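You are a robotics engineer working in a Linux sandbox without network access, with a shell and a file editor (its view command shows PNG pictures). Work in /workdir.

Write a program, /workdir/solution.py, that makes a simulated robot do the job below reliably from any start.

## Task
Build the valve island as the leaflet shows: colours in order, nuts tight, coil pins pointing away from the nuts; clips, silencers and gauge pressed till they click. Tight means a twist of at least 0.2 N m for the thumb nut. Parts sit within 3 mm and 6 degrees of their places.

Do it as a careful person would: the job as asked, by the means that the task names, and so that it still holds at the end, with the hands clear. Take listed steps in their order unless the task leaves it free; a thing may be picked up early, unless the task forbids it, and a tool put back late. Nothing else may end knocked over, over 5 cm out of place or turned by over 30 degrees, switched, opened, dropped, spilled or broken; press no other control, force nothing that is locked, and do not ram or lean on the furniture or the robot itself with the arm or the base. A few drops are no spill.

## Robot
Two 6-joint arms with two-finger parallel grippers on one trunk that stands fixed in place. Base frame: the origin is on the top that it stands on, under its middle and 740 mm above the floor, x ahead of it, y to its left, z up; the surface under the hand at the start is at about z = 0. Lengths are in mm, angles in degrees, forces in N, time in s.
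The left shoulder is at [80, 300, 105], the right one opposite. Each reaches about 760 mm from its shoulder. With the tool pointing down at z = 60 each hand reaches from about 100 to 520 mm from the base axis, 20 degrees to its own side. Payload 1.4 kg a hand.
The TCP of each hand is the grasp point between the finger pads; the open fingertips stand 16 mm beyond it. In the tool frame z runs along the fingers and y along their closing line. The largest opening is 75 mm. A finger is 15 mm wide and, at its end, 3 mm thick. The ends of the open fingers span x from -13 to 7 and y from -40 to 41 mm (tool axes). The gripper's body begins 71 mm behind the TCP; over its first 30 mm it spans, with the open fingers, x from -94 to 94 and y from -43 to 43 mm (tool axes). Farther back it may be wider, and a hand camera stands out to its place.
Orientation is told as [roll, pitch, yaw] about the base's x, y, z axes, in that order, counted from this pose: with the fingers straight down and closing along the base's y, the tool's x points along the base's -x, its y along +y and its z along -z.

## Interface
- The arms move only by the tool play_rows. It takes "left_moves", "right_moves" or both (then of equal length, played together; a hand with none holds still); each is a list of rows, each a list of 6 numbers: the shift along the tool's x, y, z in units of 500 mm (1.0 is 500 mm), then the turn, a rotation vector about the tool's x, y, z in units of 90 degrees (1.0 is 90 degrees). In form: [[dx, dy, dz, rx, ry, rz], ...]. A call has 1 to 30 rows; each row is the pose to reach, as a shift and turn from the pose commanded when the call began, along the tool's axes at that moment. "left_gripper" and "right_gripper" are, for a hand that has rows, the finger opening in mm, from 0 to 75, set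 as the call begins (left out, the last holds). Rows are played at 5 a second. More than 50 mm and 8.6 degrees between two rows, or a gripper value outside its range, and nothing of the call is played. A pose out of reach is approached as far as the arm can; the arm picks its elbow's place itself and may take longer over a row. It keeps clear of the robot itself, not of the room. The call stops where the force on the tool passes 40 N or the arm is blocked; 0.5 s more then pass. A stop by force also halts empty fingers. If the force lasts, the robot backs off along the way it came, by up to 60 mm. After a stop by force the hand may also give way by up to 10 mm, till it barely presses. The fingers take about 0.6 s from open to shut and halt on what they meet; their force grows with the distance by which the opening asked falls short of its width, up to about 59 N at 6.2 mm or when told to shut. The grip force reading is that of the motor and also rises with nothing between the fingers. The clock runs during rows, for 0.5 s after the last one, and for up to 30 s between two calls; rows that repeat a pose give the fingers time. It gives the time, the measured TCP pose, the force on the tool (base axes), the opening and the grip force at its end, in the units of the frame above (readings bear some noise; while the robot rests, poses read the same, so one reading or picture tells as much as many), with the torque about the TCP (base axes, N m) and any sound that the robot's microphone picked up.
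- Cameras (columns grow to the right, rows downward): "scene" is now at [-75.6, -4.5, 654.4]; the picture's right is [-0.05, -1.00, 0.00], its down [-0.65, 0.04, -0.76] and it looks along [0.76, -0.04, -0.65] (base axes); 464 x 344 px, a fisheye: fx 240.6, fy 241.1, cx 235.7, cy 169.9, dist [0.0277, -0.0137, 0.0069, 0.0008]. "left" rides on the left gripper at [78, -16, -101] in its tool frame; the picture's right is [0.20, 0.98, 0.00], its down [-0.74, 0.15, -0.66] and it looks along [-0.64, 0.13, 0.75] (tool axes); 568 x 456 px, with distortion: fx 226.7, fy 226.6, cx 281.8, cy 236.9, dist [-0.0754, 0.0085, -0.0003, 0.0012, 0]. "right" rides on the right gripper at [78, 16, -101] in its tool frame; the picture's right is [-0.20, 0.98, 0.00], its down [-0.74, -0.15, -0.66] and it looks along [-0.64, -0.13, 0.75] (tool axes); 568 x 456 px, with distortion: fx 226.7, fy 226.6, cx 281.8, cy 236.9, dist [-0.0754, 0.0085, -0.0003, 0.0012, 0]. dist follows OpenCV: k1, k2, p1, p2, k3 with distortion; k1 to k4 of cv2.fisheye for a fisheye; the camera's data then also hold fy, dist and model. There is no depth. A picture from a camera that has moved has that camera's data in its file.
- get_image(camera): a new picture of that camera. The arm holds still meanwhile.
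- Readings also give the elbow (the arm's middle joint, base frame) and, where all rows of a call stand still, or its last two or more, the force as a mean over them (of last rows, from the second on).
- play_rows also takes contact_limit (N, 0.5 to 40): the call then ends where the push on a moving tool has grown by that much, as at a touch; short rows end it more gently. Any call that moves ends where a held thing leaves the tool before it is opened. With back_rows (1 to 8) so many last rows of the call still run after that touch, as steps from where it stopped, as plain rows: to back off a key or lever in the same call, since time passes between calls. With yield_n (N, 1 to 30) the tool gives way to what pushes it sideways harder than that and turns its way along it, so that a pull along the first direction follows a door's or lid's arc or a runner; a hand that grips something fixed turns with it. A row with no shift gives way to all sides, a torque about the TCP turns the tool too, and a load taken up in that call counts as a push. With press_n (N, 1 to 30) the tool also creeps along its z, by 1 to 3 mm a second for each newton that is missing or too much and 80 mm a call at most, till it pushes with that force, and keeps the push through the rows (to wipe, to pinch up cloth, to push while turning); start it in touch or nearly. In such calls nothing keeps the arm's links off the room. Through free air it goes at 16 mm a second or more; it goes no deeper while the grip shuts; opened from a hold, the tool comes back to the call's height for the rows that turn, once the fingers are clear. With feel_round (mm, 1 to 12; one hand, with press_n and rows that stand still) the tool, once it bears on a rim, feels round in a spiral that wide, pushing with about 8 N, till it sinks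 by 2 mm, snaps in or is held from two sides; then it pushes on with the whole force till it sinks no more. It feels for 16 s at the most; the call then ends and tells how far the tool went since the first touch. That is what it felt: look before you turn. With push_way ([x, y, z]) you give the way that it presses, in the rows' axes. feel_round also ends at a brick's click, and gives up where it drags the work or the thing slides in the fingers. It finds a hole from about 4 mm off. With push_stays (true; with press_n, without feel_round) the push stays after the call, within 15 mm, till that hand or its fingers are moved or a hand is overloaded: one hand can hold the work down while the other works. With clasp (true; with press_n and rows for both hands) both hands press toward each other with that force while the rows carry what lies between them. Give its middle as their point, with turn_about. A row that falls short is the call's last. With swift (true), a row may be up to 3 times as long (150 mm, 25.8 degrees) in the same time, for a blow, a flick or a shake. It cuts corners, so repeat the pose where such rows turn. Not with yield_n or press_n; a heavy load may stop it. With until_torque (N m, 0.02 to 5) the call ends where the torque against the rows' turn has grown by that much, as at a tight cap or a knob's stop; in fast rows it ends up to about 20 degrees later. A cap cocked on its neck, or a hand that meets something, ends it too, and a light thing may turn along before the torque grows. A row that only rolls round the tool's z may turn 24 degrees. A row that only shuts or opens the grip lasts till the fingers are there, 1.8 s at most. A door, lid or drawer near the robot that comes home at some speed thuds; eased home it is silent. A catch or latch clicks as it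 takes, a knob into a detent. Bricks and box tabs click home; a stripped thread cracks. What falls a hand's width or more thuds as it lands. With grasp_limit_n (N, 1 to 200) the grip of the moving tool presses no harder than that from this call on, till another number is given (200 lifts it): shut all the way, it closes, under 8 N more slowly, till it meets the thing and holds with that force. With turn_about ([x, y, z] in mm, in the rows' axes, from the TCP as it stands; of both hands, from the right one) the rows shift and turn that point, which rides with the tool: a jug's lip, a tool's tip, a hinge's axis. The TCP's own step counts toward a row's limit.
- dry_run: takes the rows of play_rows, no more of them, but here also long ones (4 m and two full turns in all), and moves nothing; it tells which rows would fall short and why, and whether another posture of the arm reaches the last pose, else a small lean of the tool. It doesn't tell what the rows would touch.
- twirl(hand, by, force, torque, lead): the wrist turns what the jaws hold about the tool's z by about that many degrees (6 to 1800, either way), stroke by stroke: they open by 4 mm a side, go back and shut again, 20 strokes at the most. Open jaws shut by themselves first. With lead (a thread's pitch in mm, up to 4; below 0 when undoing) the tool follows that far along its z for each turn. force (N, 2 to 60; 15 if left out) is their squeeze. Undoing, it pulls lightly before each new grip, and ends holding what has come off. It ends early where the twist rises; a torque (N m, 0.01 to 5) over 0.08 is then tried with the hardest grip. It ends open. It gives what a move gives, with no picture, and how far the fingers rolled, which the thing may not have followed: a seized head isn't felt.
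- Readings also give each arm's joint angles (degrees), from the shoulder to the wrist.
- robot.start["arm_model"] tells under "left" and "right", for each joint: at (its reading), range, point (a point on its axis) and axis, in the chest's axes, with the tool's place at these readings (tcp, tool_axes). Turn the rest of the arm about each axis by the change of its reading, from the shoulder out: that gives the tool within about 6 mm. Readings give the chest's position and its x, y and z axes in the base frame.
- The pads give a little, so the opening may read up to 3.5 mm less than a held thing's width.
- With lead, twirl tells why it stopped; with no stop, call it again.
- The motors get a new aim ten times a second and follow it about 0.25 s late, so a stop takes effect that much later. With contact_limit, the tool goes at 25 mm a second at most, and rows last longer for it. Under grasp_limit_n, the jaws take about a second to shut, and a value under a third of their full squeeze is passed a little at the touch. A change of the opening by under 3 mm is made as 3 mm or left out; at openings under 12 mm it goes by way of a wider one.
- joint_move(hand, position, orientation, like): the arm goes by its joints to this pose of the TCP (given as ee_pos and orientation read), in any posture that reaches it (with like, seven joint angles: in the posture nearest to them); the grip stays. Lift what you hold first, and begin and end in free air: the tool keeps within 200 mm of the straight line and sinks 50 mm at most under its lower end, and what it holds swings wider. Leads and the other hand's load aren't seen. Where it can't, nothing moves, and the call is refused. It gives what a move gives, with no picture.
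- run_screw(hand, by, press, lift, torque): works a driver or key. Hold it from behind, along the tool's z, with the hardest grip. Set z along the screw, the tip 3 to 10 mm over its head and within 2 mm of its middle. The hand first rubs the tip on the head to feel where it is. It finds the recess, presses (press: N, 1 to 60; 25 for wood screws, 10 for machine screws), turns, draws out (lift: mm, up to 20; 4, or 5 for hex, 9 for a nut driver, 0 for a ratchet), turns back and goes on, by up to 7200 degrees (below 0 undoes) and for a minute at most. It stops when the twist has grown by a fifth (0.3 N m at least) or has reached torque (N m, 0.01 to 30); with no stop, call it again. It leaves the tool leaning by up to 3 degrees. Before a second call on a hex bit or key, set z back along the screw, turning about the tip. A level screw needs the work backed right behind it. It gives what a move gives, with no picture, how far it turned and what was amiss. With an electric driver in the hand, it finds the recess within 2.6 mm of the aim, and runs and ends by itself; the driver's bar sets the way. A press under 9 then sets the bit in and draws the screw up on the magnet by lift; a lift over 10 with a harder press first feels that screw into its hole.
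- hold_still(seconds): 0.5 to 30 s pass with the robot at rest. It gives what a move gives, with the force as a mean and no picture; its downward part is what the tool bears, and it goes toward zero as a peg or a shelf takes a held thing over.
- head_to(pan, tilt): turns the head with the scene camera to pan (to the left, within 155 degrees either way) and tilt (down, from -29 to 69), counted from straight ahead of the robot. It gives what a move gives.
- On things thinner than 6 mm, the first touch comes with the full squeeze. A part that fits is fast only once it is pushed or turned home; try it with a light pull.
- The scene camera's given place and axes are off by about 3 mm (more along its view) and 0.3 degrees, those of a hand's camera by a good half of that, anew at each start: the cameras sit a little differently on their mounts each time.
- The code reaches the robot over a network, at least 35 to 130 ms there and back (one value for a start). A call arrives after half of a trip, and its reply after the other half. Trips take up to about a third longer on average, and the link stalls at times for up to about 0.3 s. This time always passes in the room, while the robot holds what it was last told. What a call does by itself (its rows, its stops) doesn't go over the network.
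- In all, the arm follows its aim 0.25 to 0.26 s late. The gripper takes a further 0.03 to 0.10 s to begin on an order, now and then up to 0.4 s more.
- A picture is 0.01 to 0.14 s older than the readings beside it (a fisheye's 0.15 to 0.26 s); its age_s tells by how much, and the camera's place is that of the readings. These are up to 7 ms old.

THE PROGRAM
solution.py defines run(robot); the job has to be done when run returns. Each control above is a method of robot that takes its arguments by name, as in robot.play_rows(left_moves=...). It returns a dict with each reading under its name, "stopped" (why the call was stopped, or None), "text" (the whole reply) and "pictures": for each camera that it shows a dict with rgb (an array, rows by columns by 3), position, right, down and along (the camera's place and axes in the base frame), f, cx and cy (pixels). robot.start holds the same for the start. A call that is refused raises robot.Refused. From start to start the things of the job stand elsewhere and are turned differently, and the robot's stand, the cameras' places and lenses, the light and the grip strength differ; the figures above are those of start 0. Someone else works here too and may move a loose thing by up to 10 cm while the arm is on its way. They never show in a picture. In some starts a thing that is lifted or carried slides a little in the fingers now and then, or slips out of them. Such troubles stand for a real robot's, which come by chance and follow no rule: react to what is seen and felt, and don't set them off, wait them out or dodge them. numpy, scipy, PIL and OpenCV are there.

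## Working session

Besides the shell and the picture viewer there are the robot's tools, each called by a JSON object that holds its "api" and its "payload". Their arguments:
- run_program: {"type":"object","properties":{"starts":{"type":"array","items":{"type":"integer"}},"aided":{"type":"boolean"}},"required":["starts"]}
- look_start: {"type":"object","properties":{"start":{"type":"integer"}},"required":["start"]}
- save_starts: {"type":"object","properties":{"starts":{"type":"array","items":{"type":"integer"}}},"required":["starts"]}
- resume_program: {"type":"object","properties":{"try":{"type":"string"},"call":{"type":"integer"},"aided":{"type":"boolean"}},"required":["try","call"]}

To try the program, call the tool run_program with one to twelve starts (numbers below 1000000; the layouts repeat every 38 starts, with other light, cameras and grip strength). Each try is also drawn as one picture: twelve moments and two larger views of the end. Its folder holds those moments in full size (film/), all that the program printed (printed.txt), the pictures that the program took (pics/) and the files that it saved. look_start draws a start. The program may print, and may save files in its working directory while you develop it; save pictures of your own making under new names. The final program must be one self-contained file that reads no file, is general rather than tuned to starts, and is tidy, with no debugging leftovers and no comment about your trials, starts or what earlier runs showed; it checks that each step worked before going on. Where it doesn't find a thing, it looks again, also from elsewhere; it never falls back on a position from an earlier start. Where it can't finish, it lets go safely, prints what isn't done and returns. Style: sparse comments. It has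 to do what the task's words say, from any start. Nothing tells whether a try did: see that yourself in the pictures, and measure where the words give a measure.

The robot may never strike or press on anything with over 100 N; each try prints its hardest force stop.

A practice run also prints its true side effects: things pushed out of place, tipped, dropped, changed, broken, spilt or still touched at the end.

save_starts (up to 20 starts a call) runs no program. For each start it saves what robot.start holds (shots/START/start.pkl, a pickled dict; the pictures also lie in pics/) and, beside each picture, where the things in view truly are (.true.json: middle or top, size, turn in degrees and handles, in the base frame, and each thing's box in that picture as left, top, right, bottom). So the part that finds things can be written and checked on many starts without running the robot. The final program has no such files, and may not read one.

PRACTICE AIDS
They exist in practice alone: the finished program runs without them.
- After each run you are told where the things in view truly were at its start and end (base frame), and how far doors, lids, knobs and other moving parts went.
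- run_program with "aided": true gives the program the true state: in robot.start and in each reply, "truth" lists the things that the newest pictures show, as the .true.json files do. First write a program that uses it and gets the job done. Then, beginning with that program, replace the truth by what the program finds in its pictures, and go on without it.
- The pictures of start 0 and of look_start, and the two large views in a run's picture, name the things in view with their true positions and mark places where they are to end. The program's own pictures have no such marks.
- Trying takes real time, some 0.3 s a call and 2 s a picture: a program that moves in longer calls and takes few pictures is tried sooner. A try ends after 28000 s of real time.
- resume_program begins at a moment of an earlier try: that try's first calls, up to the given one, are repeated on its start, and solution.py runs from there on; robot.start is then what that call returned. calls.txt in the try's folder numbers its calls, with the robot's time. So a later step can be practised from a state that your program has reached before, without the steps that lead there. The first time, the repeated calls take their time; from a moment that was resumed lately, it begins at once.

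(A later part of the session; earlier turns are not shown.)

```bash
cd /workdir && cat src/d_view.py src/e_kin.py src/j_world.py
```

```text
# ---------------------------------------------------------------- pictures


class View:
    """A picture, its lens and the camera's pose."""

    def __init__(self, picture):
        self.rgb = np.asarray(picture['rgb'], np.float32)
        self.size = np.array(self.rgb.shape[1::-1])
        self.focus = np.array([picture['f'], picture.get('fy', picture['f'])], float)
        self.centre = np.array([picture['cx'], picture['cy']], float)
        self.dist = np.r_[np.asarray(picture.get('dist', []), float), np.zeros(5)]
        self.fisheye = picture.get('model') == 'fisheye'
        u, _, vt = np.linalg.svd(np.array([picture['right'], picture['down'], picture['along']], float).T)
        self.pose = shift(picture['position'])
        self.pose[:3, :3] = u @ vt
        self.blind = np.zeros(self.rgb.shape[:2], np.uint8)

    def lens(self, local):
        d = self.dist
        if self.fisheye:
            r = norm(local[..., :2], axis=-1) + 1e-9
            t = np.arctan2(r, local[..., 2])
            flat = local[..., :2] * (t * np.polyval([d[3], d[2], d[1], d[0], 1], t * t) / r)[..., None]
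        else:
            x, y = np.moveaxis(local[..., :2] / np.maximum(local[..., 2:], 1.0), -1, 0)
            r2 = x * x + y * y
            k = np.polyval([d[4], d[1], d[0], 1], r2)
            flat = np.stack([x * k + 2 * d[2] * x * y + d[3] * (r2 + 2 * x * x),
                             y * k + d[2] * (r2 + 2 * y * y) + 2 * d[3] * x * y], -1)
        return np.clip(flat * self.focus + self.centre, -9e3, 9e3)

    def pixels(self, points):
        return self.lens(apply(inv(self.pose), points))

    def rays(self, pixels):
        K = np.array([[self.focus[0], 0, self.centre[0]], [0, self.focus[1], self.centre[1]], [0, 0, 1]])
        pixels = np.asarray(pixels, float).reshape(-1, 1, 2)
        if self.fisheye:
            flat = cv2.fisheye.undistortPoints(pixels, K, self.dist[:4])
        else:
            flat = cv2.undistortPointsIter(pixels, K, self.dist[:5], None, None, (3, 20, 1e-4))
        return unit(np.c_[flat[:, 0], np.ones(len(flat))]) @ self.pose[:3, :3].T

    def at_height(self, pixels, z):
        rays, eye = self.rays(pixels), self.pose[:3, 3]
        return eye + rays * ((z - eye[2]) / np.minimum(rays[:, 2], -0.05))[:, None]

    def inside(self, pixels, border=3):
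        ok = ((pixels >= border) & (pixels <= self.size - 1 - border)).all(-1)
        return ok & (nearest(self.blind, pixels) == 0)


def nearest(image, pixels):
    p = np.rint(pixels).astype(int)
    return image[np.clip(p[..., 1], 0, image.shape[0] - 1), np.clip(p[..., 0], 0, image.shape[1] - 1)]


def sample(image, pixels):
    grid = pixels.reshape(-1, pixels.shape[-2], 2).astype(np.float32)
    out = cv2.remap(image, grid, None, cv2.INTER_LINEAR, borderMode=cv2.BORDER_REPLICATE)
    return out.reshape(pixels.shape[:-1] + image.shape[2:])


def tone(rgb):
    """Colour as brightness (played down) and two ratios, which shade leaves alone."""
    v = np.log(rgb + 18.0)
    return np.stack([0.55 * v.mean(-1), v[..., 0] - v[..., 1], v[..., 2] - v[..., 1]], -1)


class Edges:
    """The edges of a shape that a view shows, with the change of colour expected across them."""

    def __init__(self, view, shape, pose, others=(), silhouette=False):
        eye = view.pose[:3, 3]
        points, tangents, shown = shape.outline(apply(inv(pose), eye))
        world = apply(pose, points)
        pixels = view.pixels(world)
        ids = np.flatnonzero(shown & view.inside(pixels))
        world, pixels, tangents = world[ids], pixels[ids], tangents[ids] @ pose[:3, :3].T
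        along = view.pixels(world + 0.1 * tangents) - pixels
        reach = norm(world - eye, axis=1)
        rays = (world - eye) / reach[:, None]
        aside = unit(np.cross(rays, tangents))
        normals = unit(along[:, ::-1] * [-1, 1])
        aside *= np.sign(((view.pixels(world + 0.1 * aside) - pixels) * normals).sum(1))[:, None]
        step = 1.3 / view.focus[0] * aside
        depth, paint, body = cast([(shape, pose), *others], eye, unit(np.concatenate([rays, rays - step, rays + step])))
        depth, paint, body = depth.reshape(3, -1), paint.reshape(3, -1), body.reshape(3, -1)
        hidden = (depth[0] < reach - 1.0) | ((body[1:] > 0) & (depth[1:] < reach - 4)).any(0)
        keep = ~hidden & (body[1:] == 0).any(0) & (norm(np.cross(rays, tangents), axis=1) > 0.25)
        if silhouette:
            keep &= (body[1:] != 0).any(0)
        self.ids, self.points, self.pixels, self.normals = ids[keep], points[ids[keep]], pixels[keep], normals[keep]
        self.paint, self.body = paint[1:, keep], body[1:, keep]
        change = tone(PAINT[self.paint[1]]) - tone(PAINT[self.paint[0]])
        change[(self.paint == HOLE).any(0), 1:] = 0
        self.sure = (self.paint != MIRROR).all(0) & (norm(change, axis=1) > 0.15)
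        self.change = unit(change)
        self.weight = np.where(self.sure, 1.0, 0.4) * np.clip(norm(along[keep], axis=1) * 10 * shape.spacing / 3, 0.1, 1)

    def profile(self, view, pixels, reach):
        """Edge strength, and plain contrast, at half-pixel steps along each normal."""
        steps = np.arange(-reach - 1, reach + 1.1, 0.5)
        line = pixels[:, None] + steps[None, :, None] * self.normals[:, None]
        side = self.normals[:, None, ::-1] * [-1, 1]
        colours = sum(sample(view.rgb, line + k * side) for k in (-0.8, 0, 0.8)) / 3
        tones = tone(colours)
        change = tones[:, 4:] - tones[:, :-4]
        size = norm(change, axis=2)
        agree = np.einsum('nsk,nk->ns', change, self.change) / (size + 1e-9)
        size *= np.where(self.sure[:, None], np.clip(0.35 + agree, 0.0, 1), 1)
        return steps[2:-2], size, norm(colours[:, 3:-1] - colours[:, 1:-3], axis=2)

    def match(self, view, pixels, reach):
        """Offset of the best picture edge from each point, and how much it is to be trusted."""
        steps, size, contrast = self.profile(view, pixels, reach)
        inner = contrast[:, 1:-1]
        peak = (inner >= contrast[:, :-2]) & (inner > contrast[:, 2:])
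        strength = size[:, 1:-1] / (size[:, 1:-1] + 0.12) * (size[:, 1:-1] > 0.035)
        k = (peak * strength * np.exp(-0.5 * (steps[1:-1] / (0.8 * reach)) ** 2)).argmax(1)
        rows = np.arange(len(k))
        a, b, c = contrast[rows, k], contrast[rows, k + 1], contrast[rows, k + 2]
        offset = steps[k + 1] + 0.25 * (a - c) / np.minimum(a - 2 * b + c, -1e-6) * peak[rows, k]
        return offset, peak[rows, k] * strength[rows, k]


class Fit:
    """A shape's pose refined on a view's edges. spread: 6 deviations of the guess, along its own axes."""

    def __init__(self, view, shape, guess, spread, others=(), reaches=(6, 4, 3, 2, 2), start=None, silhouette=False):
        self.pose, self.score, self.count = (guess if start is None else start), 0.0, 0
        spread = np.asarray(spread, float)
        prior = np.diag(1 / spread ** 2) if spread.ndim == 1 else np.linalg.inv(spread)
        self.info = prior
        for reach in reaches:
            edges = Edges(view, shape, self.pose, others, silhouette)
            self.count = len(edges.ids)
            if self.count < 8:
                self.score = 0.0
                return
            offset, trust = edges.match(view, edges.pixels, reach)
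            J = np.stack([((view.pixels(apply(nudge(self.pose, 0.01 * e), edges.points)) - edges.pixels)
                           * edges.normals).sum(1) * 100 for e in np.eye(6)], 1)
            step, drift = np.zeros(6), gap(guess, self.pose)
            for width in np.linspace(reach, max(reach / 3, 0.8), 5):
                w = edges.weight * trust / (1 + ((offset - J @ step) / width) ** 2) ** 2 / (0.35 * reach) ** 2
                self.info = J.T @ (w[:, None] * J) + prior
                step = np.linalg.solve(self.info, J.T @ (w * offset) - prior @ drift)
            self.pose = nudge(self.pose, step)
            good = np.minimum(trust * 2, 1) * np.exp(-0.5 * ((offset - J @ step) / 0.8) ** 2)
            self.score = float(good @ edges.weight / edges.weight.sum())
            self.edges, self.good = edges, good




# ---------------------------------------------------------------- arm geometry

DOWN = np.diag([-1.0, 1.0, -1.0, 1.0])
TOOL = DOWN @ shift(44.0, 0.0, 166.3)
AXES = (2, 1, 1, 1, 0, 2)
LOWEST, HIGHEST = np.array([-150, -88, 24, -88, -82, -118.0]), np.array([150, 118, 172, 88, 82, 118.0])


def chain(base, q):
    """The frames of the six joints and of the TCP."""
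    steps = (shift(base) @ rz(q[0]), shift(20, 0) @ ry(q[1]), shift(0, 0, 264) @ ry(q[2]),
             shift(-60, 0, 245) @ ry(q[3] - 180), shift(0, 0, -74) @ rx(q[4]), rz(q[5]), TOOL)
    return list(itertools.accumulate(steps, np.matmul))


def jacobian(frames):
    """Shift (mm) and turn (degrees) of the TCP in base axes, for a degree at each joint."""
    axes = np.array([f[:3, k] for f, k in zip(frames, AXES)])
    arms = frames[6][:3, 3] - np.array([f[:3, 3] for f in frames[:6]])
    return np.r_[np.radians(np.cross(axes, arms)).T, axes.T]


def solve_joints(base, T):
    """Joint angles for one TCP pose or many; nan where it is too far."""
    x, y, z = np.moveaxis(T[..., :3, :] @ (-44.0, 0.0, -166.3, 1.0) - base, -1, 0)
    heading, R = np.arctan2(y, x), np.moveaxis(T[..., :3, :3] * (-1, 1, -1), (-2, -1), (0, 1))
    ahead, left = np.cos(heading) * R[0] + np.sin(heading) * R[1], np.cos(heading) * R[1] - np.sin(heading) * R[0]
    pitch = np.arctan2(ahead[2], R[2, 2])
    out, up = np.hypot(x, y) - 20 + 74 * np.sin(pitch), z + 74 * np.cos(pitch)
    fore = np.hypot(60, 245)
    cosine = (out * out + up * up - 264 ** 2 - fore ** 2) / (2 * 264 * fore)
    bend = np.arccos(np.where(np.abs(cosine) <= 1, cosine, np.nan))
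    lean = np.arctan2(out, up) - np.arctan2(fore * np.sin(bend), 264 + fore * cosine)
    elbow = bend + np.arctan2(60, 245)
    return np.degrees(np.stack([heading, lean, elbow, pitch + np.pi - lean - elbow, -np.arcsin(np.clip(left[2], -1, 1)),
                                np.arctan2(left[0], left[1])], -1))


def pose_from(position, orientation):
    T = shift(position)
    T[:3, :3] = Rotation.from_euler('xyz', orientation, degrees=True).as_matrix()
    return T @ DOWN


def orientation_of(T):
    return Rotation.from_matrix((T @ DOWN)[:3, :3]).as_euler('xyz', degrees=True).tolist()


# ---------------------------------------------------------------- the workplace

FIT_NOISE = (0.15, 0.15, 0.15, 0.05, 0.05, 0.05)


class World:
    """What is known of the workplace, and the looking that keeps it so."""

    def __init__(self, robot):
        self.robot, self.errors = robot, Errors()
        self.arms = [Arm(robot, name, self.errors) for name in ('left', 'right')]
        self.loose, self.island, self.furniture, self.origin, self.mat = [], MANIFOLD, [], None, None
        self.unseen = np.ones(len(SPOTS))

    def place(self, x):
        return self.origin @ shift(*x[PLACE[:2]]) @ rz(x[PLACE[2]])

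    @property
    def manifold(self):
        return self.place(self.errors.x)

    def bodies(self):
        return [(self.island, self.manifold), (STAND, np.eye(4)), *self.furniture]

    def solids(self, without=(), island=None):
        (_, far), (right, left) = self.mat
        bounds = [slab((far, far + 200), (-1500, 1500), (0, 900)), slab((-500, far), (right - 200, right), (0, 900)),
                  slab((150, far), (left, left + 700), (0, 110))]
        bodies = [(island or self.island, self.manifold), *self.bodies()[1:]]
        bodies += [part.body for part in self.loose if part not in without]
        return bounds + [solid for body in bodies for solid in hull(*body)]

    def other(self, arm):
        return self.arms[arm is self.arms[0]]

    def screens(self, view):
        """The known bodies that may hide things in a view."""
        bodies = self.bodies()
        for arm in self.arms:
            if arm is view.arm:
                bodies += [(finger_screen(round(arm.width)), arm.tcp)] + arm.load()
            else:
                bodies += arm_screens(arm.side, arm.frames(arm.q), arm.width)
        return bodies

    def scene(self, pan=None, tilt=None):
        reply = self.robot.start
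        if pan is not None:
            self.robot.head_to(pan=pan, tilt=tilt)
            self.robot.hold_still(seconds=0.5)
            reply = self.robot.get_image(camera='scene')
        view = View(reply['pictures']['scene'])
        given = view.pose
        view.camera, view.states, view.arm = lambda x: nudge(given, x[SCENE]), SCENE, None
        view.pose = view.camera(self.errors.x)
        return view

    def sight(self, view, shape, pose_of, states, others=(), least=0.55, wide=True, silhouette=False):
        """Learns from where a view shows a body whose pose follows from the state. Tells if it was seen."""
        errors = self.errors
        guess = pose_of(errors.x)
        H, before = errors.expect(lambda x: inv(view.camera(x)) @ pose_of(x), states, FIT_NOISE)
        A = np.array([view.pixels(apply(nudge(guess, 0.01 * e), shape.middle)) for e in np.r_[np.eye(6), [[0] * 6]]])
        A = (A[:6] - A[6]).T * 100
        weights = np.linalg.inv(A @ before @ A.T)
        offsets = [d for d in 8.0 * (np.argwhere(np.ones((15, 15))) - 7) if d @ weights @ d <= 3 * 3 * wide]
        starts = [nudge(guess, before @ A.T @ weights @ d) for d in offsets]
        if len(starts) > 3:
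            rough = sorted((Fit(view, shape, guess, before, others, (6, 4), s) for s in starts), key=lambda f: -f.score)
            starts = [fit.pose for fit in rough[:3]]
        fit = max((Fit(view, shape, guess, before, others, start=s, silhouette=silhouette) for s in starts),
                  key=lambda f: f.score)
        view.score, view.fit = fit.score, fit
        if fit.score < least or fit.count < 40:
            return False
        errors.learn(H, before, gap(guess, fit.pose), np.linalg.inv(fit.info) if len(offsets) == 1 else before)
        view.pose = view.camera(errors.x)
        return len(offsets) == 1 or self.sight(view, shape, pose_of, states, others, least, False, silhouette)

    def sight_island(self, view):
        others = self.screens(view)[1:] + [part.body for part in self.loose]
        return self.sight(view, self.island, self.place, np.r_[view.states, PLACE], others)

    def sight_fingers(self, view):
        arm = view.arm
        return self.sight(view, fingers(round(arm.width, 1)), arm.tool, arm.first + MOUNT, least=0.45, wide=False,
                          silhouette=True)

    def sight_held(self, view, looseness=1.0):
        """Measures how the part lies in the fingers."""
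        arm = view.arm
        others = [(finger_screen(round(arm.width)), arm.tcp), (self.island, self.manifold)]
        spread = spread_about(inv(arm.in_hand) @ shift(0, 0, 8), np.array([3, 0.2, 3, 0.5, 4, 0.7]) * looseness)
        guess = arm.tcp @ arm.in_hand
        fit = Fit(view, arm.part.kind.shape, guess, spread, others)
        if fit.score < 0.6:
            starts = [guess @ inv(arm.in_hand) @ shift(x, 0, 8 + z) @ ry(a) @ shift(0, 0, -8) @ arm.in_hand
                      for x, z, a in itertools.product((-6, 0, 6), (0, 6), (-16, 0, 16))]
            fit = max([fit] + [Fit(view, arm.part.kind.shape, guess, 9 * spread, others, start=s) for s in starts],
                      key=lambda f: f.score)
        view.held = fit
        if fit.score > 0.4:
            arm.in_hand = inv(arm.tcp) @ fit.pose
        return fit.score > 0.4

    def refit(self, view, part, along=4.0):
        """Measures anew a part that lies about where it was seen."""
        others = self.screens(view) + [p.body for p in self.loose if p is not part]
        return Fit(view, part.kind.shape, part.pose, lying_spread(part.kind, part.pose, along, 1.5, 0.3, 6), others)

    def refurnish(self, view):
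        """Measures the leaflet and the rail anew where a hand's picture shows enough of them."""
        for k, (shape, pose) in enumerate(self.furniture * (not view.fisheye)):
            others = [body for body in self.screens(view) if body[0] is not shape]
            fit = Fit(view, shape, pose, spread_about(inv(pose) @ shift(pose[:3, 3]), (4, 4, 0.5, 0.1, 0.2, 0.7)), others)
            if fit.score > 0.65 and fit.count > 50:
                self.furniture[k] = shape, fit.pose

    def take_stock(self, view, near=None, within=np.inf, any_way=False):
        """Brings the list of loose parts up to date with a view."""
        self.refurnish(view)
        reach = 2000 if view.fisheye else 460
        finder = Finder(view, self.screens(view), self.mat, reach)
        found = finder.parts(KINDS, near, within, any_way)
        for part in found:
            part.trust = part.quality * (1.0 if part.distance < 340 else 0.6) * min(finder.sees(part) + 0.4, 1)
        for old in list(self.loose):
            rivals = [part for part in found if norm(part.centre - old.centre) < 24]
            asked = near is None or norm(old.centre[:2] - near[:2]) < within
            if any(old.trust > 1.3 * part.trust for part in rivals):
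                found = [part for part in found if part not in rivals]
            elif rivals or (asked and finder.sees(old) > (0.9 if view.fisheye else 0.6)):
                self.loose.remove(old)
        self.loose += found
        pixels = view.pixels(SPOTS)
        shown = view.inside(pixels) & (nearest(finder.clear, pixels) > 0)
        if near is not None:
            shown &= norm(SPOTS[:, :2] - near[:2], axis=1) < within
        self.unseen[shown] *= 0.4 if view.fisheye else 0.05
        return found
```

```bash
cd /workdir && cat src/l_handle.py x2.py rec.py build.py
```

```text
# ---------------------------------------------------------------- looking round, picking up, laying down

HEAD_POSES = ((28, 60), (-28, 60))


class Handler(World):
    def travel(self, arm, q, opening=None, settle=False):
        opening = arm.opening if opening is None else opening
        router = Router(self, arm, opening if arm.part is None else arm.width)
        if arm.aim is None:
            for path in router.ways_up(arm.q)[:1]:
                if len(path) > 1:
                    arm.follow(path)
            arm.jump(arm.q)
        paths = router.route(arm.q, q)
        if len(paths) > 1 and len(paths[0]) > 1 and opening != arm.opening:
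            arm.follow(paths.pop(0))
        arm.follow(*paths, grip=None if opening == arm.opening else opening, settle=settle)

    def make_room(self, arm):
        if np.abs(arm.q - arm.park).max() > 8:
            self.travel(arm, arm.park)

    def look_at(self, arm, target, like=None, distance=245):
        """A picture of a point by a hand's camera; an empty hand opens for it."""
        self.make_room(self.other(arm))
        opening = 75.0 if arm.part is None else None
        for q in itertools.islice(Router(self, arm, opening or arm.width).lookouts(target, like, distance), 4):
            try:
                Router(self, arm, opening or arm.width).route(arm.q, q)
            except Trouble:
                continue
            self.travel(arm, q, opening)
            return arm.picture()
        raise Trouble(f'the {arm.name} hand gets no view')

    def prepare(self):
        """Finds the fixed things, parks the arms, and lets each hand learn its errors on the manifold."""
        for pose in ((), (0, 48), (25, 48), (-25, 48)):
            view = self.scene(*pose)
            fit = find_manifold(view)
            if fit.score > 0.6:
                break
        else:
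            raise Unfinished('the manifold was not found')
        self.origin = shift(*fit.pose[:2, 3]) @ rz(bearing(fit.pose[:3, 0]))
        views = [view] + [self.scene(*pose) for pose in HEAD_POSES]
        self.furnish(views)
        for view in views:
            self.sight_island(view)
            self.take_stock(view)
        for arm in self.arms:
            arm.park = self.parking(arm, 45)
            self.travel(arm, arm.park, 75.0)
        views += [self.scene(*pose) for pose in HEAD_POSES]
        self.furnish(views)
        for view in views[-2:]:
            self.take_stock(view)
        for arm in self.arms:
            self.calibrate(arm)

    def furnish(self, views):
        self.mat = find_mat(views)
        self.mat[0, 0] = max(self.mat[0, 0], -40)
        leaflet = max((find_leaflet(view, self.manifold) for view in views[::2]), key=lambda fit: fit.score)
        rail = max((find_rail(view) for view in views), key=lambda fit: fit.score)
        self.furniture = [(LEAFLET, leaflet.pose)] + [(RAIL, rail.pose)] * (rail.score > 0.6)

    def parking(self, arm, outward):
        room = Room(self.solids())
        poses = [TUCKED + (arm.side * heading, 0, 0, 0, 0, 0) for heading in range(outward, -16, -15)]
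        return next((q for q in poses if hand_clearance(arm, q, room, 75, enough=50) >= 45), poses[-1])

    def calibrate(self, arm):
        seen = 0
        for along, yaw, lean in ((40, 0, -20), (-60, 55, -35), (-20, -55, -5), (80, -20, -45), (0, 25, -10), (0, 0, -30)):
            target = apply(self.manifold, (0, 30 * arm.side + along, DECK))
            view = self.look_at(arm, target, rz(bearing(target - arm.foot) / 2 + yaw) @ ry(lean) @ DOWN, 270)
            self.sight_fingers(view)
            if self.sight_island(view):
                self.take_stock(view)
                seen += 1
            if seen == 4:
                return
        if seen < 2:
            raise Unfinished(f'the {arm.name} hand does not see the manifold')

    def search(self, kind, around=None):
        """Looks with the head, then with the hands wherever least has been seen, till a part of this kind shows."""
        self.unseen = np.maximum(self.unseen, 0.3)
        for outward in (45, 0):
            for arm in self.arms:
                self.travel(arm, self.parking(arm, outward))
            for pose in HEAD_POSES:
                self.take_stock(self.scene(*pose))
            if any(part.kind is kind and part.quality > 0.4 for part in self.loose):
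                return
        hidden = Room([solid for body in self.bodies() for solid in hull(*body)]).distances(SPOTS).min(0) < 15
        (near, far), (right, left) = self.mat
        on_mat = (SPOTS[:, 0] > near + 20) & (SPOTS[:, 0] < far - 50) & (SPOTS[:, 1] > right + 50) & (SPOTS[:, 1] < left)
        patches = norm(SPOTS[:, None] - SPOTS[None, ::2], axis=2) < 110
        for _ in range(30):
            reach = np.array([norm(SPOTS[:, :2] - arm.foot[:2], axis=1) for arm in self.arms])
            weights = self.unseen * on_mat * ~hidden * (reach.min(0) < 680)
            if around is not None:
                weights *= 1 + 10 * (norm(SPOTS - around, axis=1) < 160)
            best = (weights @ patches).argmax()
            target = np.average(SPOTS, 0, weights * patches[:, best] + 1e-9)
            self.unseen[patches[:, best]] *= 0.4
            try:
                arm = min(self.arms, key=lambda a: norm(target - a.foot))
                self.take_stock(self.look_at(arm, target, distance=280), any_way=True)
            except Trouble:
                continue
            if any(part.kind is kind and part.quality > 0.35 for part in self.loose):
                return
        raise Unfinished(f'no {kind.name} was found')

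    def choose(self, seat, parts, ways):
        """The part that is easiest to take for a seat, and the plan for it."""
        options = []
        for way in ways:
            for part in parts:
                plan = Plan(self, part, seat, way)
                doubt = 20 * max(0.5 - part.quality, 0) + 4 * part.failures - 3 * (part.seen_by is not None)
                options.append((plan.cost + doubt, part, plan))
            if min(option[0] for option in options) < (HAND_OVER + 3 if way == DIRECT else np.inf):
                break
        return min(options, key=lambda option: option[0])[1:]

    def fetch(self, seat):
        """Gets a part into a hand, held so that it can go to its seat."""
        last_seen = None
        for _ in range(18):
            parts = [part for part in self.loose if part.kind is seat.kind]
            if not parts:
                self.search(seat.kind, last_seen)
                continue
            part, plan = self.choose(seat, parts, (DIRECT, DETOUR, ROUGH))
            last_seen = part.centre
            if self.take(part, plan):
                if plan.next_rest is None:
                    return plan.place
                self.lay_down(plan.place, plan.next_rest)
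        raise Trouble(f'no {seat.kind.name} could be picked up')

    def take(self, part, plan):
        """One step toward holding a part: a close look, clearing round it, or the pick. Tells if it is held."""
        arm = plan.pick.arm if plan.pick else min(self.arms, key=lambda a: norm(part.centre - a.foot))
        if part.seen_by is not arm:
            self.inspect(arm, part, plan.pick and plan.pick.tool)
        elif plan.pick:
            return self.pick(part, plan.pick, plan.way == ROUGH)
        else:
            part.failures, part.seen_by = part.failures + 1, None
            for other in [p for p in self.loose if p is not part and norm(p.centre - part.centre) < 170]:
                if Plan(self, part, plan.seat, ROUGH, [other]).pick:
                    self.set_aside(other)
                    break
        return False

    def set_aside(self, part):
        """Moves a part to where it is easily reached."""
        seat, spot = next(seat for seat in SEATS[::-1] if seat.kind is part.kind), part.centre
        for _ in range(6):
            parts = [p for p in self.loose if p.kind is part.kind and norm(p.centre - spot) < 30]
            if not parts:
                return
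            part, plan = self.choose(seat, parts, (ASIDE, ROUGH))
            if plan.pick is None:
                return
            if self.take(part, plan):
                return self.lay_down(plan.place, plan.next_rest)

    def clear_ahead(self, seat):
        """Brings out the parts that the island would shut in once this seat is filled."""
        later = SEATS[SEATS.index(seat) + 1:]
        for part in list(self.loose):
            last = next((s for s in later[::-1] if s.kind is part.kind), None)
            if last and part in self.loose and norm(part.centre - self.manifold[:3, 3]) < 330:
                gone = [p for p in self.loose if KINDS.index(p.kind) < KINDS.index(part.kind)]
                if Plan(self, part, last, DETOUR, gone, last.island).pick is None:
                    if Plan(self, part, last, DETOUR, gone).pick or not Plan(self, part, last, ROUGH, gone, last.island).pick:
                        self.set_aside(part)

    def inspect(self, arm, part, like):
        """Looks at a part and what lies round it from close by."""
        centre = part.centre
        part.trust = 0.0
        view = self.look_at(arm, centre, like)
        found = self.take_stock(view, centre, 140)
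        if not any(p.kind is part.kind and p.quality > 0.5 for p in found):
            found = self.take_stock(view, centre, 140, any_way=True)
        for old in self.loose:
            old.seen_by = arm if old in found and norm(old.centre - centre) < 60 else None
            old.failures = max(old.failures, part.failures * (norm(old.centre - centre) < 24))
        if part in self.loose:
            self.loose.remove(part)

    def pick(self, part, stance, rough):
        arm = stance.arm
        self.travel(arm, arm.solve(shift(0, 0, LIFT) @ stance.tool), stance.opening, settle=True)
        fit = self.refit(arm.picture(), part)
        part.seen_by = None
        if fit.score < 0.45 or norm(fit.pose[:3, 3] - part.pose[:3, 3]) > 10:
            part.failures += 0.5
            return False
        T = fit.pose @ inv(part.pose) @ stance.tool
        part.pose, part.failures = fit.pose, part.failures + 1
        arm.follow(arm.line(shift(0, 0, LIFT - 8) @ T), speed=0.4)
        arm.follow(arm.line(shift(0, 0, 2) @ T), speed=0.35, settle=True)
        arm.settle(T, 1.6)
        off = gap(arm.tcp, T)
        arm.grip(0)
        if not stance.width - 4.5 - 12 * rough < arm.width < stance.width + 2.5 + 20 * rough:
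            self.let_go(arm, stance.opening)
            return False
        arm.part, arm.in_hand = part, nudge(np.eye(4), off * (1, 0, 1, 0, 1, 0)) @ inv(stance.grip)
        arm.held_width = arm.width
        self.loose.remove(part)
        arm.follow(arm.line(shift(0, 0, LIFT) @ T), speed=0.5)
        return True

    def let_go(self, arm, opening, lift=LIFT):
        arm.grip(opening)
        arm.part = None
        path = arm.line(shift(0, 0, lift) @ arm.tcp)
        arm.follow(path[:max((arm.leeway(path) > -2).sum(), 2)], speed=0.4)

    def lay_down(self, stance, rest):
        arm, part = stance.arm, stance.arm.part
        self.travel(arm, arm.solve(shift(0, 0, LIFT) @ stance.tool), settle=True)
        view = arm.picture()
        self.sight_held(view)
        T = stance.part_pose @ inv(arm.in_hand)
        arm.follow(arm.line(shift(0, 0, 4) @ T), speed=0.35, settle=True)
        q = arm.solve(T)
        arm.play(arm.shaken(q + arm.give(q, -2 * EZ), (1.0, 0.75)))
        self.loose.append(Part(part.kind, rest, stance.part_pose))
        self.let_go(arm, stance.opening)
def P(*a): print('%.0f'%_REC.log[-1][2].get('time',-1),*[np.round(x,1) if isinstance(x,(float,np.ndarray)) else x for x in a])
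def tail(arm):
    t=_REC.log[-1][2]; return str(t.get('stopped'))+' '+' | '.join(l for l in t.get('text','').splitlines() if not l.startswith(('left','right','chest','head','time')))
class X(Handler):
    def where(s,arm,seat):
        D=inv(s.manifold@seat.pose)@arm.tcp@arm.in_hand
        return np.r_[apply(D,seat.mouth)-seat.mouth,D[0,2]*57.3,D[1,2]*57.3,0 if seat.kind.turned else bearing(D[:3,0])]
    def look(s,arm,seat,tag):
        v=arm.picture(); before=s.where(arm,seat); h0=arm.in_hand; a=s.sight_island(v); b=s.sight_held(v)
        note('look',tag,arm.name,v.pose,s.manifold,arm.tcp,arm.in_hand,seat.name,arm.width)
        P(tag,'%.2f %.2f'%(v.score,v.held.score),s.where(arm,seat),'was',before[:3],'hand',gap(inv(h0),inv(arm.in_hand))[[0,2,4]])
    def feel(s,arm,seat,n=10,r=4):
        o=s.robot.play_rows(**{arm.name+'_moves':[[0]*6]*3},press_n=n,feel_round=r,push_way=(-arm.tcp[2,:3]).tolist()); arm.read(o); arm.aim=None
        P('feel',s.where(arm,seat),tail(arm))
    def mount(s,seat,st):
        arm=st.arm; spin=rz(bearing((inv(s.manifold@seat.pose)@st.part_pose)[:3,0])*seat.kind.turned)
        target=lambda h:shift(0,0,h)@s.manifold@seat.pose@spin@inv(arm.in_hand)
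        s.travel(arm,arm.solve(target(seat.travel+8)),settle=True)
        for k in range(4):
            s.look(arm,seat,'hover'); w=s.where(arm,seat)
            if k and norm(w[:2])<.6: break
            arm.settle(target(seat.travel+4),.4,2)
        deep=max(seat.travel-9,-2)
        arm.follow(arm.line(target(deep)),speed=.15,settle=False); P('down',s.where(arm,seat),arm.force)
        q=arm.solve(target(deep))
        for k in range(2):
            if s.where(arm,seat)[2]<seat.travel-2.5: break
            arm.play(arm.shaken(q,(1.5,1.5,1.25,1,.75) if k==0 else (2.5,2.5,2,1.5,1,.75))); P('shake',s.where(arm,seat),arm.force,tail(arm))
        s.look(arm,seat,'entry')
        if s.where(arm,seat)[2]>seat.travel-2.5 and seat.kind is not THUMB_NUT:
            s.feel(arm,seat); s.look(arm,seat,'felt')
        if seat.kind is THUMB_NUT:
            for k in range(3):
                o=s.robot.twirl(hand=arm.name,by=720 if k else 360,force=20,torque=.35,lead=1.0); arm.read(o); arm.aim=None; P('twirl',s.where(arm,seat),tail(arm))
                note('pic','twirl'); arm.picture()
            arm.opening=arm.width
        else:
            arm.follow(arm.line(target(0)),speed=.2,settle=True); arm.trim*=0; P('seat',s.where(arm,seat),arm.force,tail(arm)); q=arm.solve(target(0))
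            for f in (4,8,14,20,28) if seat.travel<20 else (4,8):
                g=arm.give(q,-f*EZ,apply(arm.in_hand,(0,0,0))); arm.play(arm.shaken(q+g,(1,.75))); note('press',arm.name,q,g,arm.q); P('press',f,s.where(arm,seat),arm.force,tail(arm))
                if 'click' in tail(arm): break
            arm.play([arm.command(arm.q)]*2); s.look(arm,seat,'home')
        s.let_go(arm,st.opening,45)
        v=arm.picture(); s.sight_island(v); G=s.manifold@seat.pose
        f=Fit(v,seat.kind.shape,G,[1,1,4,1,1,2],s.screens(v),(8,6,4,3,2,2)); P('after %.2f'%f.score,gap(G,f.pose)); note('after',arm.name,v.pose,s.manifold,seat.name)
        s.island=Shape(s.island.solids+[placed(seat.pose,x) for x in seat.kind.shape.solids])
def run(robot):
    W=X(robot); W.prepare(); P('mat',W.mat.ravel(),len(W.furniture),sorted(f'{p.kind.name[:8]}{p.quality:.1f}' for p in W.loose))
    for a in W.arms: P(a.name,W.errors.x[a.first:][np.r_[OFFSET,BASE]])
    for k in PLANNED:
        seat=SEATS[k]
        try:
            st=W.fetch(seat); P('==',seat.name,st.arm.name,'lean',round(np.degrees(np.arcsin(st.tool[2,0]))),'w',st.arm.width); W.mount(seat,st)
        except Trouble as e:
            P('TROUBLE',e,_tb.format_exc().splitlines()[-7::2])
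            for a in W.arms:
                if a.part is not None: W.let_go(a,60,50)
PLANNED=[0,4]


import pickle as _pk, traceback as _tb, time as _time
NOTES = []
class _Rec:
    def __init__(s, robot):
        s._r, s.log, s.Refused = robot, [], robot.Refused
        s.start = robot.start; s.log.append(('start', {}, s._pack(robot.start)))
    def _pack(s, o):
        o = dict(o)
        if o.get('pictures'): o['pictures'] = {k: {**p, 'rgb': cv2.imencode('.png', np.asarray(p['rgb']))[1]} for k, p in o['pictures'].items()}
        return o
    def __getattr__(s, name):
        f = getattr(s._r, name)
        def call(**k):
            try: o = f(**k)
            except s.Refused as e:
                s.log.append((name, k, {'refused': str(e)})); raise
            s.log.append((name, k, s._pack(o))); return o
        return call
def note(*a): NOTES.append((len(_REC.log),) + a)
_run = run
def run(robot):
    global _REC
    _REC = _Rec(robot); t = _time.time()
    try: _run(_REC)
    except Exception: print(_tb.format_exc()[-900:])
    finally:
        _pk.dump((_REC.log, NOTES), open('log.pkl', 'wb'))
        print('calls', len(_REC.log), 'real %.0f cpu %.0f' % (_time.time() - t, _time.process_time()))
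import sys,glob
args=sys.argv[1:]
files=sorted(glob.glob('/workdir/src/[a-z]_*.py'))
text=''.join(open(f).read() for f in files)
for a in args: text+='\n\n'+open(a).read()
compile(text,'solution.py','exec')
open('/workdir/solution.py','w').write(text); print(len(text.splitlines()),'lines')
```

```bash
cd /workdir && cat src/k_plan.py src/g_space.py
```

```text
# ---------------------------------------------------------------- choosing grips

LIFT, HAND_OVER = 36.0, 9.0
DIRECT, DETOUR, ASIDE, ROUGH = range(4)
LOW_POINTS = np.array([(6.3, 0, TIP, 1), (-6.6, 0, TIP, 1), (-48, 0, -34, 1), (-92, 0, -64, 1), (84, 0, -108, 1)])
LOW_MARGINS = np.array([1.5, 1.5, 5, 9, 32])


class Stance:
    """A hand on a part that is at a certain pose."""

    def __init__(self, arm, part_pose, grip, width, opening):
        self.arm, self.part_pose, self.grip, self.width, self.opening = arm, part_pose, grip, width, opening
        self.tool = part_pose @ grip


@functools.lru_cache(maxsize=None)
def grips(kind):
    """Poses of the tool on a part, the widths there, how much each is disliked, and if it does for fitting."""
    out, own = [], Room(hull(kind.shape, np.eye(4)))
    for rank, (point, closing, width, depth) in enumerate(kind.holds):
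        for flip, lean in itertools.product((0,) if kind.turned else (0, 180), range(-180, 180, 5)):
            G = shift(point) @ swing(EY, closing) @ ry(lean) @ rz(flip) @ DOWN @ shift(0, 0, -depth)
            if own.clearance([moved(G, balls) for balls in hand_balls(0, width + 4)]) > 0.3:
                out.append((G, width, 1.5 * rank ** 2, closing is kind.holds[0][1]))
    return [np.array(column) for column in zip(*out)]


def hand_clearance(arm, q, room, width, load=(), enough=15.0):
    frames = arm.frames(q)
    groups = [moved(frames[6], balls) for balls in (*hand_balls(arm.side, round(width)), *load)]
    shoulder = Room([post(frames[1][:3, 3], frames[2][:3, 3], 34)]).clearance(groups[1:], enough)
    return room.clearance(groups + [arm_balls(frames) + [0, 0, 0, 6]], shoulder)


def spun(kind, pose, rough=False):
    """Poses that are alike to the hand. rough: also askew, for a part that can't be reached squarely."""
    standing = kind.turned and abs(pose[2, 2]) > 0.9
    poses = [pose @ rz(a) for a in range(0, 360, 15 if standing else 180 if kind.turned else 360)]
    if not rough:
        return poses
    point, centre = shift(kind.holds[0][0]), shift(apply(pose, kind.shape.middle))
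    if standing:
        return poses + [shift(0, 0, 3.5) @ T @ point @ rx(a) @ inv(point) for a in (-14, 14) for T in poses]
    return [centre @ rz(a) @ inv(centre) @ T for a in (0, -12, 12, -24, 24, -36, 36) for T in poses]


class Plan:
    """The easiest way for a part to its seat.

    way: DIRECT, DETOUR (it may be laid down on the way), ASIDE (it must be), ROUGH (and may be taken askew).
    Tables run over arm, state (0: as it lies, 1: seated, others: laid down), pose in that state, and grip.
    """

    def __init__(self, world, part, seat, way, without=(), island=None):
        self.world, self.kind, self.seat, self.way = world, part.kind, seat, way
        stages = [world.solids([part] * (way != ROUGH) + [*without], island),
                  world.solids([part, *without], seat.island), world.solids([part, *without], FINISHED)]
        parked = [arm_solids(arm.frames(arm.park)) for arm in world.arms[::-1]]
        self.rooms = [[Room(solids + other) for solids in stages] for other in parked]
        states = [(part.pose, part.rest, 0), (world.manifold @ seat.pose, 0, 0)]
        if way != DIRECT:
            states += [(shift(spot) @ rz(yaw) @ rest, k, HAND_OVER + 5 * (k > 0))
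                       for spot in self.free_spots(Room(stages[2]), part) for k, rest in enumerate(part.kind.rests)
                       for yaw in part.kind.yaws(k, 30) if k == 0 or part.rest > 0]
        poses, self.rests, self.tolls = (np.array(column) for column in zip(*states))
        poses = [spun(part.kind, pose, way == ROUGH and k == 0) for k, pose in enumerate(poses)]
        self.poses = np.array([row + [np.zeros((4, 4))] * (max(map(len, poses)) - len(row)) for row in poses])
        self.lifts = np.where(np.arange(len(poses)) == 1, seat.travel + 8, LIFT)
        self.costs, self.openings = self.first_costs(), {}
        self.costs[[arm is not part.seen_by for arm in world.arms], 0] += 1.0
        self.costs[:, 0] += (way == ROUGH) * np.linspace(0, 6, self.poses.shape[1])[:, None]
        self.cost, self.pick, self.place, self.next_rest = np.inf, None, None, None
        for _ in range(1200):
            cost, keys = self.cheapest()
            unchecked = [key for key in keys if key not in self.openings]
            if not unchecked and keys:
                self.cost, self.pick, self.place = cost, self.stance(keys[0]), self.stance(keys[1])
                self.next_rest = None if keys[1][1] == 1 else self.rests[keys[1][1]]
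            if not unchecked:
                break
            self.check(unchecked[0])

    def free_spots(self, room, part):
        """Open places on the mat: some that both hands reach, and one near the part."""
        (_, far), (right, left) = self.world.mat
        x, y = SPOTS[:, 0], SPOTS[:, 1]
        spots = SPOTS[(x > 120) & (x < far - 150) & (y > right + 120) & (y < left - 80) & (self.world.unseen < 0.5)]
        space = np.minimum(room.distances(spots + 8 * EZ).min(0), room.distances(spots + 50 * EZ).min(0))
        space = np.minimum(space - part.kind.shape.radius, 45)
        reach = np.array([norm(spots[:, :2] - arm.foot[:2], axis=1) for arm in self.world.arms])
        awkward = [np.maximum(reach.max(0) - 340, 0)] * 2 + [np.abs(r - 300) / 2 for r in reach]
        out = []
        for cost in awkward:
            worth = space - 0.25 * cost - 0.02 * norm(spots - part.centre, axis=1) - 1e3 * (space < 12)
            for spot in out:
                worth -= 30 * (norm(spots - spot, axis=1) < 60)
            if len(spots) and worth.max() > -500:
                out.append(spots[worth.argmax()])
        return out

    def first_costs(self):
        G, widths, dislike, proper = grips(self.kind)
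        T = self.poses[:, :, None] @ G
        lean = np.degrees(np.arcsin(np.clip(T[..., 2, 0], -1, 1)))
        heights = T[..., 2, :] @ LOW_POINTS.T - (np.abs(T[..., 2, 1]) * (widths / 2 + 6))[..., None]
        ok = (T[..., 2, 2] < -0.4) & (np.abs(T[..., 2, 1]) < 0.26) & (heights > LOW_MARGINS).all(-1)
        ok[1] &= proper & (lean[1] > self.seat.leans[0] - 1) & (lean[1] < self.seat.leans[1] + 1)
        raised = T.copy()
        raised[..., 2, 3] += self.lifts[:, None, None]
        costs = np.full((2, *ok.shape), np.inf)
        for cost, arm in zip(costs, self.world.arms):
            q = arm.solve(T[ok])
            leeway = np.minimum(arm.leeway(q), arm.leeway(arm.solve(raised[ok])) + 1)
            strain = (np.abs(q[:, 4]) / 60 + np.abs(q[:, 5]) / 150 + np.maximum(q[:, 1] - 20, 0) / 25
                      + 12 / np.maximum(leeway, 1) + np.abs(lean[ok] + 10) / 20)
            cost[ok] = np.where(leeway > 3, strain, np.inf)
        return costs + dislike / 2

    def cheapest(self):
        best = self.costs.min(2)
        holding, lying = [best[:, 1]], []
        for _ in range(2 * (len(self.tolls) > 2)):
            lying.append((best[:, 2:] + holding[-1][:, None]).min((0, 2)) + self.tolls[2:])
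            laid = (best[:, 2:] + lying[-1][:, None]).min(1)
            holding.append(np.minimum(best[:, 1], laid))
        if self.way >= ASIDE:
            holding[-1] = laid if lying else holding[-1] + np.inf
        total, keys, state = (best[:, 0] + holding[-1]).min(), [], 0
        while np.isfinite(total) and state != 1:
            hold = holding.pop()
            arm, grip = np.unravel_index((best[:, state] + hold).argmin(), hold.shape)
            after = 1 if hold[arm, grip] == best[arm, 1, grip] else 2 + (best[arm, 2:, grip] + lying.pop()).argmin()
            keys += [(arm, s, self.costs[arm, s, :, grip].argmin(), grip) for s in (state, after)]
            state = after
        return total, keys

    def stance(self, key):
        G, widths = grips(self.kind)[:2]
        return Stance(self.world.arms[key[0]], self.poses[key[1:3]], G[key[3]], widths[key[3]], self.openings.get(key))

    def check(self, key):
        stance, best, state = self.stance(key), np.inf, min(key[1], 2)
        self.openings[key], rough = None, self.way == ROUGH and state == 0
        for extra, cost in ((9, 0),) if state == 1 else ((22 + 12 * rough, 0), (13 + 7 * rough, 1.5), (7, 6)):
            space, least, opening = 9.0, 2 - 2.5 * rough, min(stance.width + extra, 75)
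            for height in (0, 0.5, 1):
                q = stance.arm.solve(shift(0, 0, height * self.lifts[key[1]]) @ stance.tool)
                if space >= least:
                    space = hand_clearance(stance.arm, q, self.rooms[key[0]][state], opening, enough=space)
            if space >= least and cost + 0.5 * (9 - space) < best:
                best, self.openings[key] = cost + 0.5 * (9 - space), opening
            if best < cost + 1.5:
                break
        self.costs[key] += best


# ---------------------------------------------------------------- finding a way

TUCKED = np.array([0, -10, 85, 70, 0, 0.0])
UNKNOWN_THINGS = slab((-300, 900), (-1200, 1200), (-50, 70))


def joint_line(a, b):
    return np.linspace(a, b, int(np.abs((b - a) / (2, 2, 2, 3, 3, 4)).max()) + 2)


class Router:
    """Ways for one arm as it is now. Long moves stay above anything that may lie unseen on the bench."""

    def __init__(self, world, arm, opening):
        other = world.other(arm)
        solids = world.solids() + arm_solids(other.frames(other.q))
        self.arm, self.opening, self.bodies = arm, opening, world.bodies()
        self.low, self.high = Room(solids + [slab((-300, 900), (-1200, 1200), (-50, 0))]), Room(solids + [UNKNOWN_THINGS])
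        self.load = []
        if arm.part is not None:
            spots = arm.part.kind.shape.rims[::5, 0]
            self.load = [np.c_[apply(arm.in_hand, spots), np.zeros(len(spots))]]

    def space(self, q, room):
        return hand_clearance(self.arm, q, room, self.opening, self.load)

    def clear(self, path, room, least):
        if self.arm.leeway(path[1:]).min(initial=9) < min(self.arm.leeway(path[0]), 1) - 1:
            return False
        return all(self.space(q, room) >= least for k in (2, 0, 1, 3) for q in path[k::4])

    def ways_up(self, q):
        """Short paths from q to where there is room all round."""
        least, T = min(self.space(q, self.low), 9) - 2, self.arm.frames(q)[6]
        inward = unit((self.arm.foot - T[:3, 3]) * (1, 1, 0))
        paths = [q[None]] + [self.arm.line(shift(rise * EZ + pull * inward) @ T, q)
                             for pull in (0, 45, 110, -50) for rise in (30, 60, 100)]
        paths += [joint_line(q, np.r_[q[0], TUCKED[1:5], q[5]])]
        good = (p for p in paths if self.arm.leeway(p[-1]) > -1 and self.space(p[-1], self.high) >= 14
                and self.clear(p, self.low, least))
        return list(itertools.islice(good, 3)) or self.climb(q, least)

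    def climb(self, q, least):
        """Feels a way out of a tight place, step by step."""
        path, steps = [q], np.random.default_rng(0).normal(size=(40, 6)) * (1.5, 1.5, 2, 3, 3, 4)
        for _ in range(16):
            options = [p for p in path[-1] + steps if self.arm.leeway(p) > 0 and self.space(p, self.low) >= least]
            if options:
                path.append(max(options, key=lambda p: self.space(p, self.high) + 0.5 * self.space(p, self.low)))
            if self.space(path[-1], self.high) >= 14:
                return [np.array(path)]
        return []

    def route(self, start, goal):
        """Paths that lead from start to goal one after another."""
        step = gap(self.arm.frames(start)[6], self.arm.frames(goal)[6])
        if norm(step[:3]) < 150 and norm(step[3:]) < 50:
            path = self.arm.line(self.arm.frames(goal)[6], start)
            if self.clear(path, self.low, min(self.space(start, self.low), self.space(goal, self.low), 11) - 1.5):
                return [path]
        pairs = list(itertools.product(self.ways_up(start), self.ways_up(goal)))
        tucked = [np.r_[q[0], TUCKED[1:5], q[5]] for q in (start, goal)]
        between = (tucked[0] + tucked[1]) / 2
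        vias = [[], [between], tucked[:1], tucked[1:], tucked, [TUCKED], [between * (1, 1, 1, 1, 1, 0)],
                [tucked[0] * (0, 1, 1, 1, 1, 1), TUCKED], [tucked[0], TUCKED, tucked[1]]]
        for via, (up, down) in itertools.product(vias, pairs):
            stops = [up[-1], *via, down[-1]]
            paths = [joint_line(a, b) for a, b in zip(stops, stops[1:])]
            if all(self.clear(path, self.high, 12) for path in paths):
                return [up, *paths, down[::-1]]
        raise Trouble(f'no free way for the {self.arm.name} arm')

    def lookouts(self, target, like=None, distance=245):
        """Joint angles from which the hand's camera sees a point, the best first."""
        arm = self.arm
        heading = bearing(target - arm.foot)
        like = rz(heading) @ ry(-15) @ DOWN if like is None else shift(-like[:3, 3]) @ like
        turns = np.array([like] + [rz(heading + yaw) @ ry(lean) @ DOWN
                                   for yaw in range(-140, 141, 20) for lean in range(-50, 41, 10)])
        sights = list(itertools.product((0, -25, 30, 70, 140), (0, -0.17, 0.17, -0.35, 0.35)))
        backs = [shift(-arm.mount[:3, 3] - (distance + far) * unit(np.array([-0.53, 0.07 * arm.side + aside, 0.845])))
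                 for far, aside in sights]
        T = (shift(target) @ turns[:, None] @ np.array(backs)).reshape(-1, 4, 4)
        costs = np.add.outer([norm(turn_of(inv(like) @ R)) / 20 for R in turns],
                             [abs(far) / 35 + 8 * abs(aside) for far, aside in sights]).ravel()
        q = arm.solve(T)
        fair = np.flatnonzero((arm.leeway(q) > 2) & (T[:, 2] @ LOW_POINTS.T > LOW_MARGINS + 82).all(1))
        for k in fair[costs[fair].argsort()][:400]:
            eye = apply(T[k], arm.mount[:3, 3])
            ways = target + 12 * np.array([EX, -EX, EY, -EY]) - eye
            if (cast(self.bodies, eye, unit(ways))[0] > norm(ways, axis=1) - 50).all() and self.space(q[k], self.high) >= 14:
                yield q[k]


# ---------------------------------------------------------------- clearances


def hull(shape, pose):
    """A shape's solids as rows of (frame, half sizes, is round)."""
    out = []
    for s in shape.blocks:
        low, high = s['corners'].min(0), s['corners'].max(0)
        if (high - low).min() > 0.5:
            out.append(slab(*zip(low, high), pose))
    for s in shape.rods:
        if s['length'] > 0.5:
            out.append(post(*apply(pose, [s['foot'], s['foot'] + s['axis'] * s['length']]), s['radius']))
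    return out


def slab(x, y, z, T=np.eye(4)):
    spans = np.array([x, y, z], float)
    return T @ shift(spans.mean(1)), np.ptp(spans, axis=1) / 2, False


def post(a, b, radius):
    a, b = np.array([a, b], float)
    return shift((a + b) / 2) @ swing(EZ, b - a), np.array([radius, radius, norm(b - a) / 2]), True


class Room:
    """Obstacles, for distances from balls (rows of x, y, z, radius)."""

    def __init__(self, solids):
        self.frames, self.half, self.round = (np.array(column) for column in zip(*solids))

    def distances(self, points, which=slice(None)):
        frames, half = self.frames[which], self.half[which]
        local = np.abs((points[None] - frames[:, None, :3, 3]) @ frames[:, :3, :3])
        rods = self.round[which]
        local[rods, :, 0], local[rods, :, 1] = np.hypot(local[rods, :, 0], local[rods, :, 1]), 0
        beyond = local - half[:, None]
        return np.sqrt((np.maximum(beyond, 0) ** 2).sum(2)) + np.minimum(beyond.max(2), 0)

    def clearance(self, groups, enough=15.0):
        least = enough
        for balls in groups:
            middle = balls[:, :3].mean(0)
            reach = (norm(balls[:, :3] - middle, axis=1) + balls[:, 3]).max()
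            near = np.flatnonzero(self.distances(middle[None])[:, 0] < reach + least)
            if len(near):
                least = min(least, (self.distances(balls[:, :3], near) - balls[:, 3]).min())
        return least


def moved(T, balls):
    return np.c_[apply(T, balls[:, :3]), balls[:, 3]]


def beads(a, b, radius):
    count = int(norm(np.subtract(b, a)) / (0.7 * radius)) + 2
    return np.c_[np.linspace(a, b, count), np.full(count, radius)]


def finger_skin(levels, step):
    """Points on a finger of the +y side, shut."""
    out = []
    for z in levels:
        back = np.interp(z, (-64, -34, TIP), (-92, -48, -6.6))
        thick = np.interp(z, (-54.5, -12.3, TIP), (25.2, 7.6, 2.85))
        xs = np.linspace(back, 6.3, int((6.3 - back) / step) + 2)
        out += [(x, y, z, 0) for x in xs for y in np.linspace(0, thick, int(thick / step / 1.5) + 2)]
    return np.array(out)


SKINS = finger_skin(np.linspace(TIP, -20, 10), 4.0), finger_skin(np.linspace(-26, -70, 7), 8.0)
PALM = np.concatenate([beads((x, -30, -86), (x, 30, -86), 18) for x in (-80, -56, -32, -8)])


@functools.lru_cache(maxsize=64)
def hand_balls(side, width):
    """Fingertips, finger roots, and the body with its camera, in the tool's axes and with a margin."""
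    groups = [np.concatenate([(skin + [0, width / 2, 0, margin]) * [1, s, 1, 1] for s in (-1, 1)])
              for skin, margin in zip(SKINS, (0, 1.5))]
    camera = (84, -17 * side, -108)
    body = [PALM, beads((-44, 0, -125), (-44, 0, -166), 42), beads((0, 0, -125), camera, 14), [(*camera, 24)]]
    return groups + [np.concatenate(body) + [0, 0, 0, 4]]


def arm_balls(frames):
    elbow, wrist, hand = (frames[k][:3, 3] for k in (2, 3, 4))
    bend = apply(frames[2], (-60, 0, 20))
    return np.concatenate([beads(elbow, bend, 56), beads(bend, wrist, 42), beads(wrist, hand, 46),
                           beads(apply(frames[3], (35, 0, -30)), apply(frames[4], (45, 0, 0)), 38)])


def arm_solids(frames):
    return [post(frames[1][:3, 3], apply(frames[1], (0, 0, 320)), 55),
            post(*apply(frames[2], [(-45, 0, -50), (-60, 0, 290)]), 58),
            slab((-135, 110), (-65, 65), (-270, 15), frames[6])]


def arm_screens(side, frames, width):
    """Bodies that stand for an arm in pictures taken from elsewhere."""
    ends = [(apply(frames[1], (0, 0, -20)), apply(frames[1], (0, 0, 310)), 46),
            (*apply(frames[2], [(0, 0, -45), (-60, 0, 70)]), 60), (*apply(frames[2], [(-60, 0, 0), (-60, 0, 290)]), 44),
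            (apply(frames[3], (20, 0, 40)), apply(frames[4], (20, 0, -20)), 70),
            (*apply(frames[6], [(-44, 0, -160), (-44, 0, -62)]), 72),
            (*apply(frames[6], [(-10, 0, -108), (112, -20 * side, -104)]), 30)]
    links = Shape([rod(a, norm(b - a), radius, DARK, unit(b - a)) for a, b, radius in ends], 60)
    return [(links, np.eye(4))] + [(finger_screen(round(width + d)), frames[6] @ shift(0, 0, 4)) for d in (-12, 0, 12)]
```

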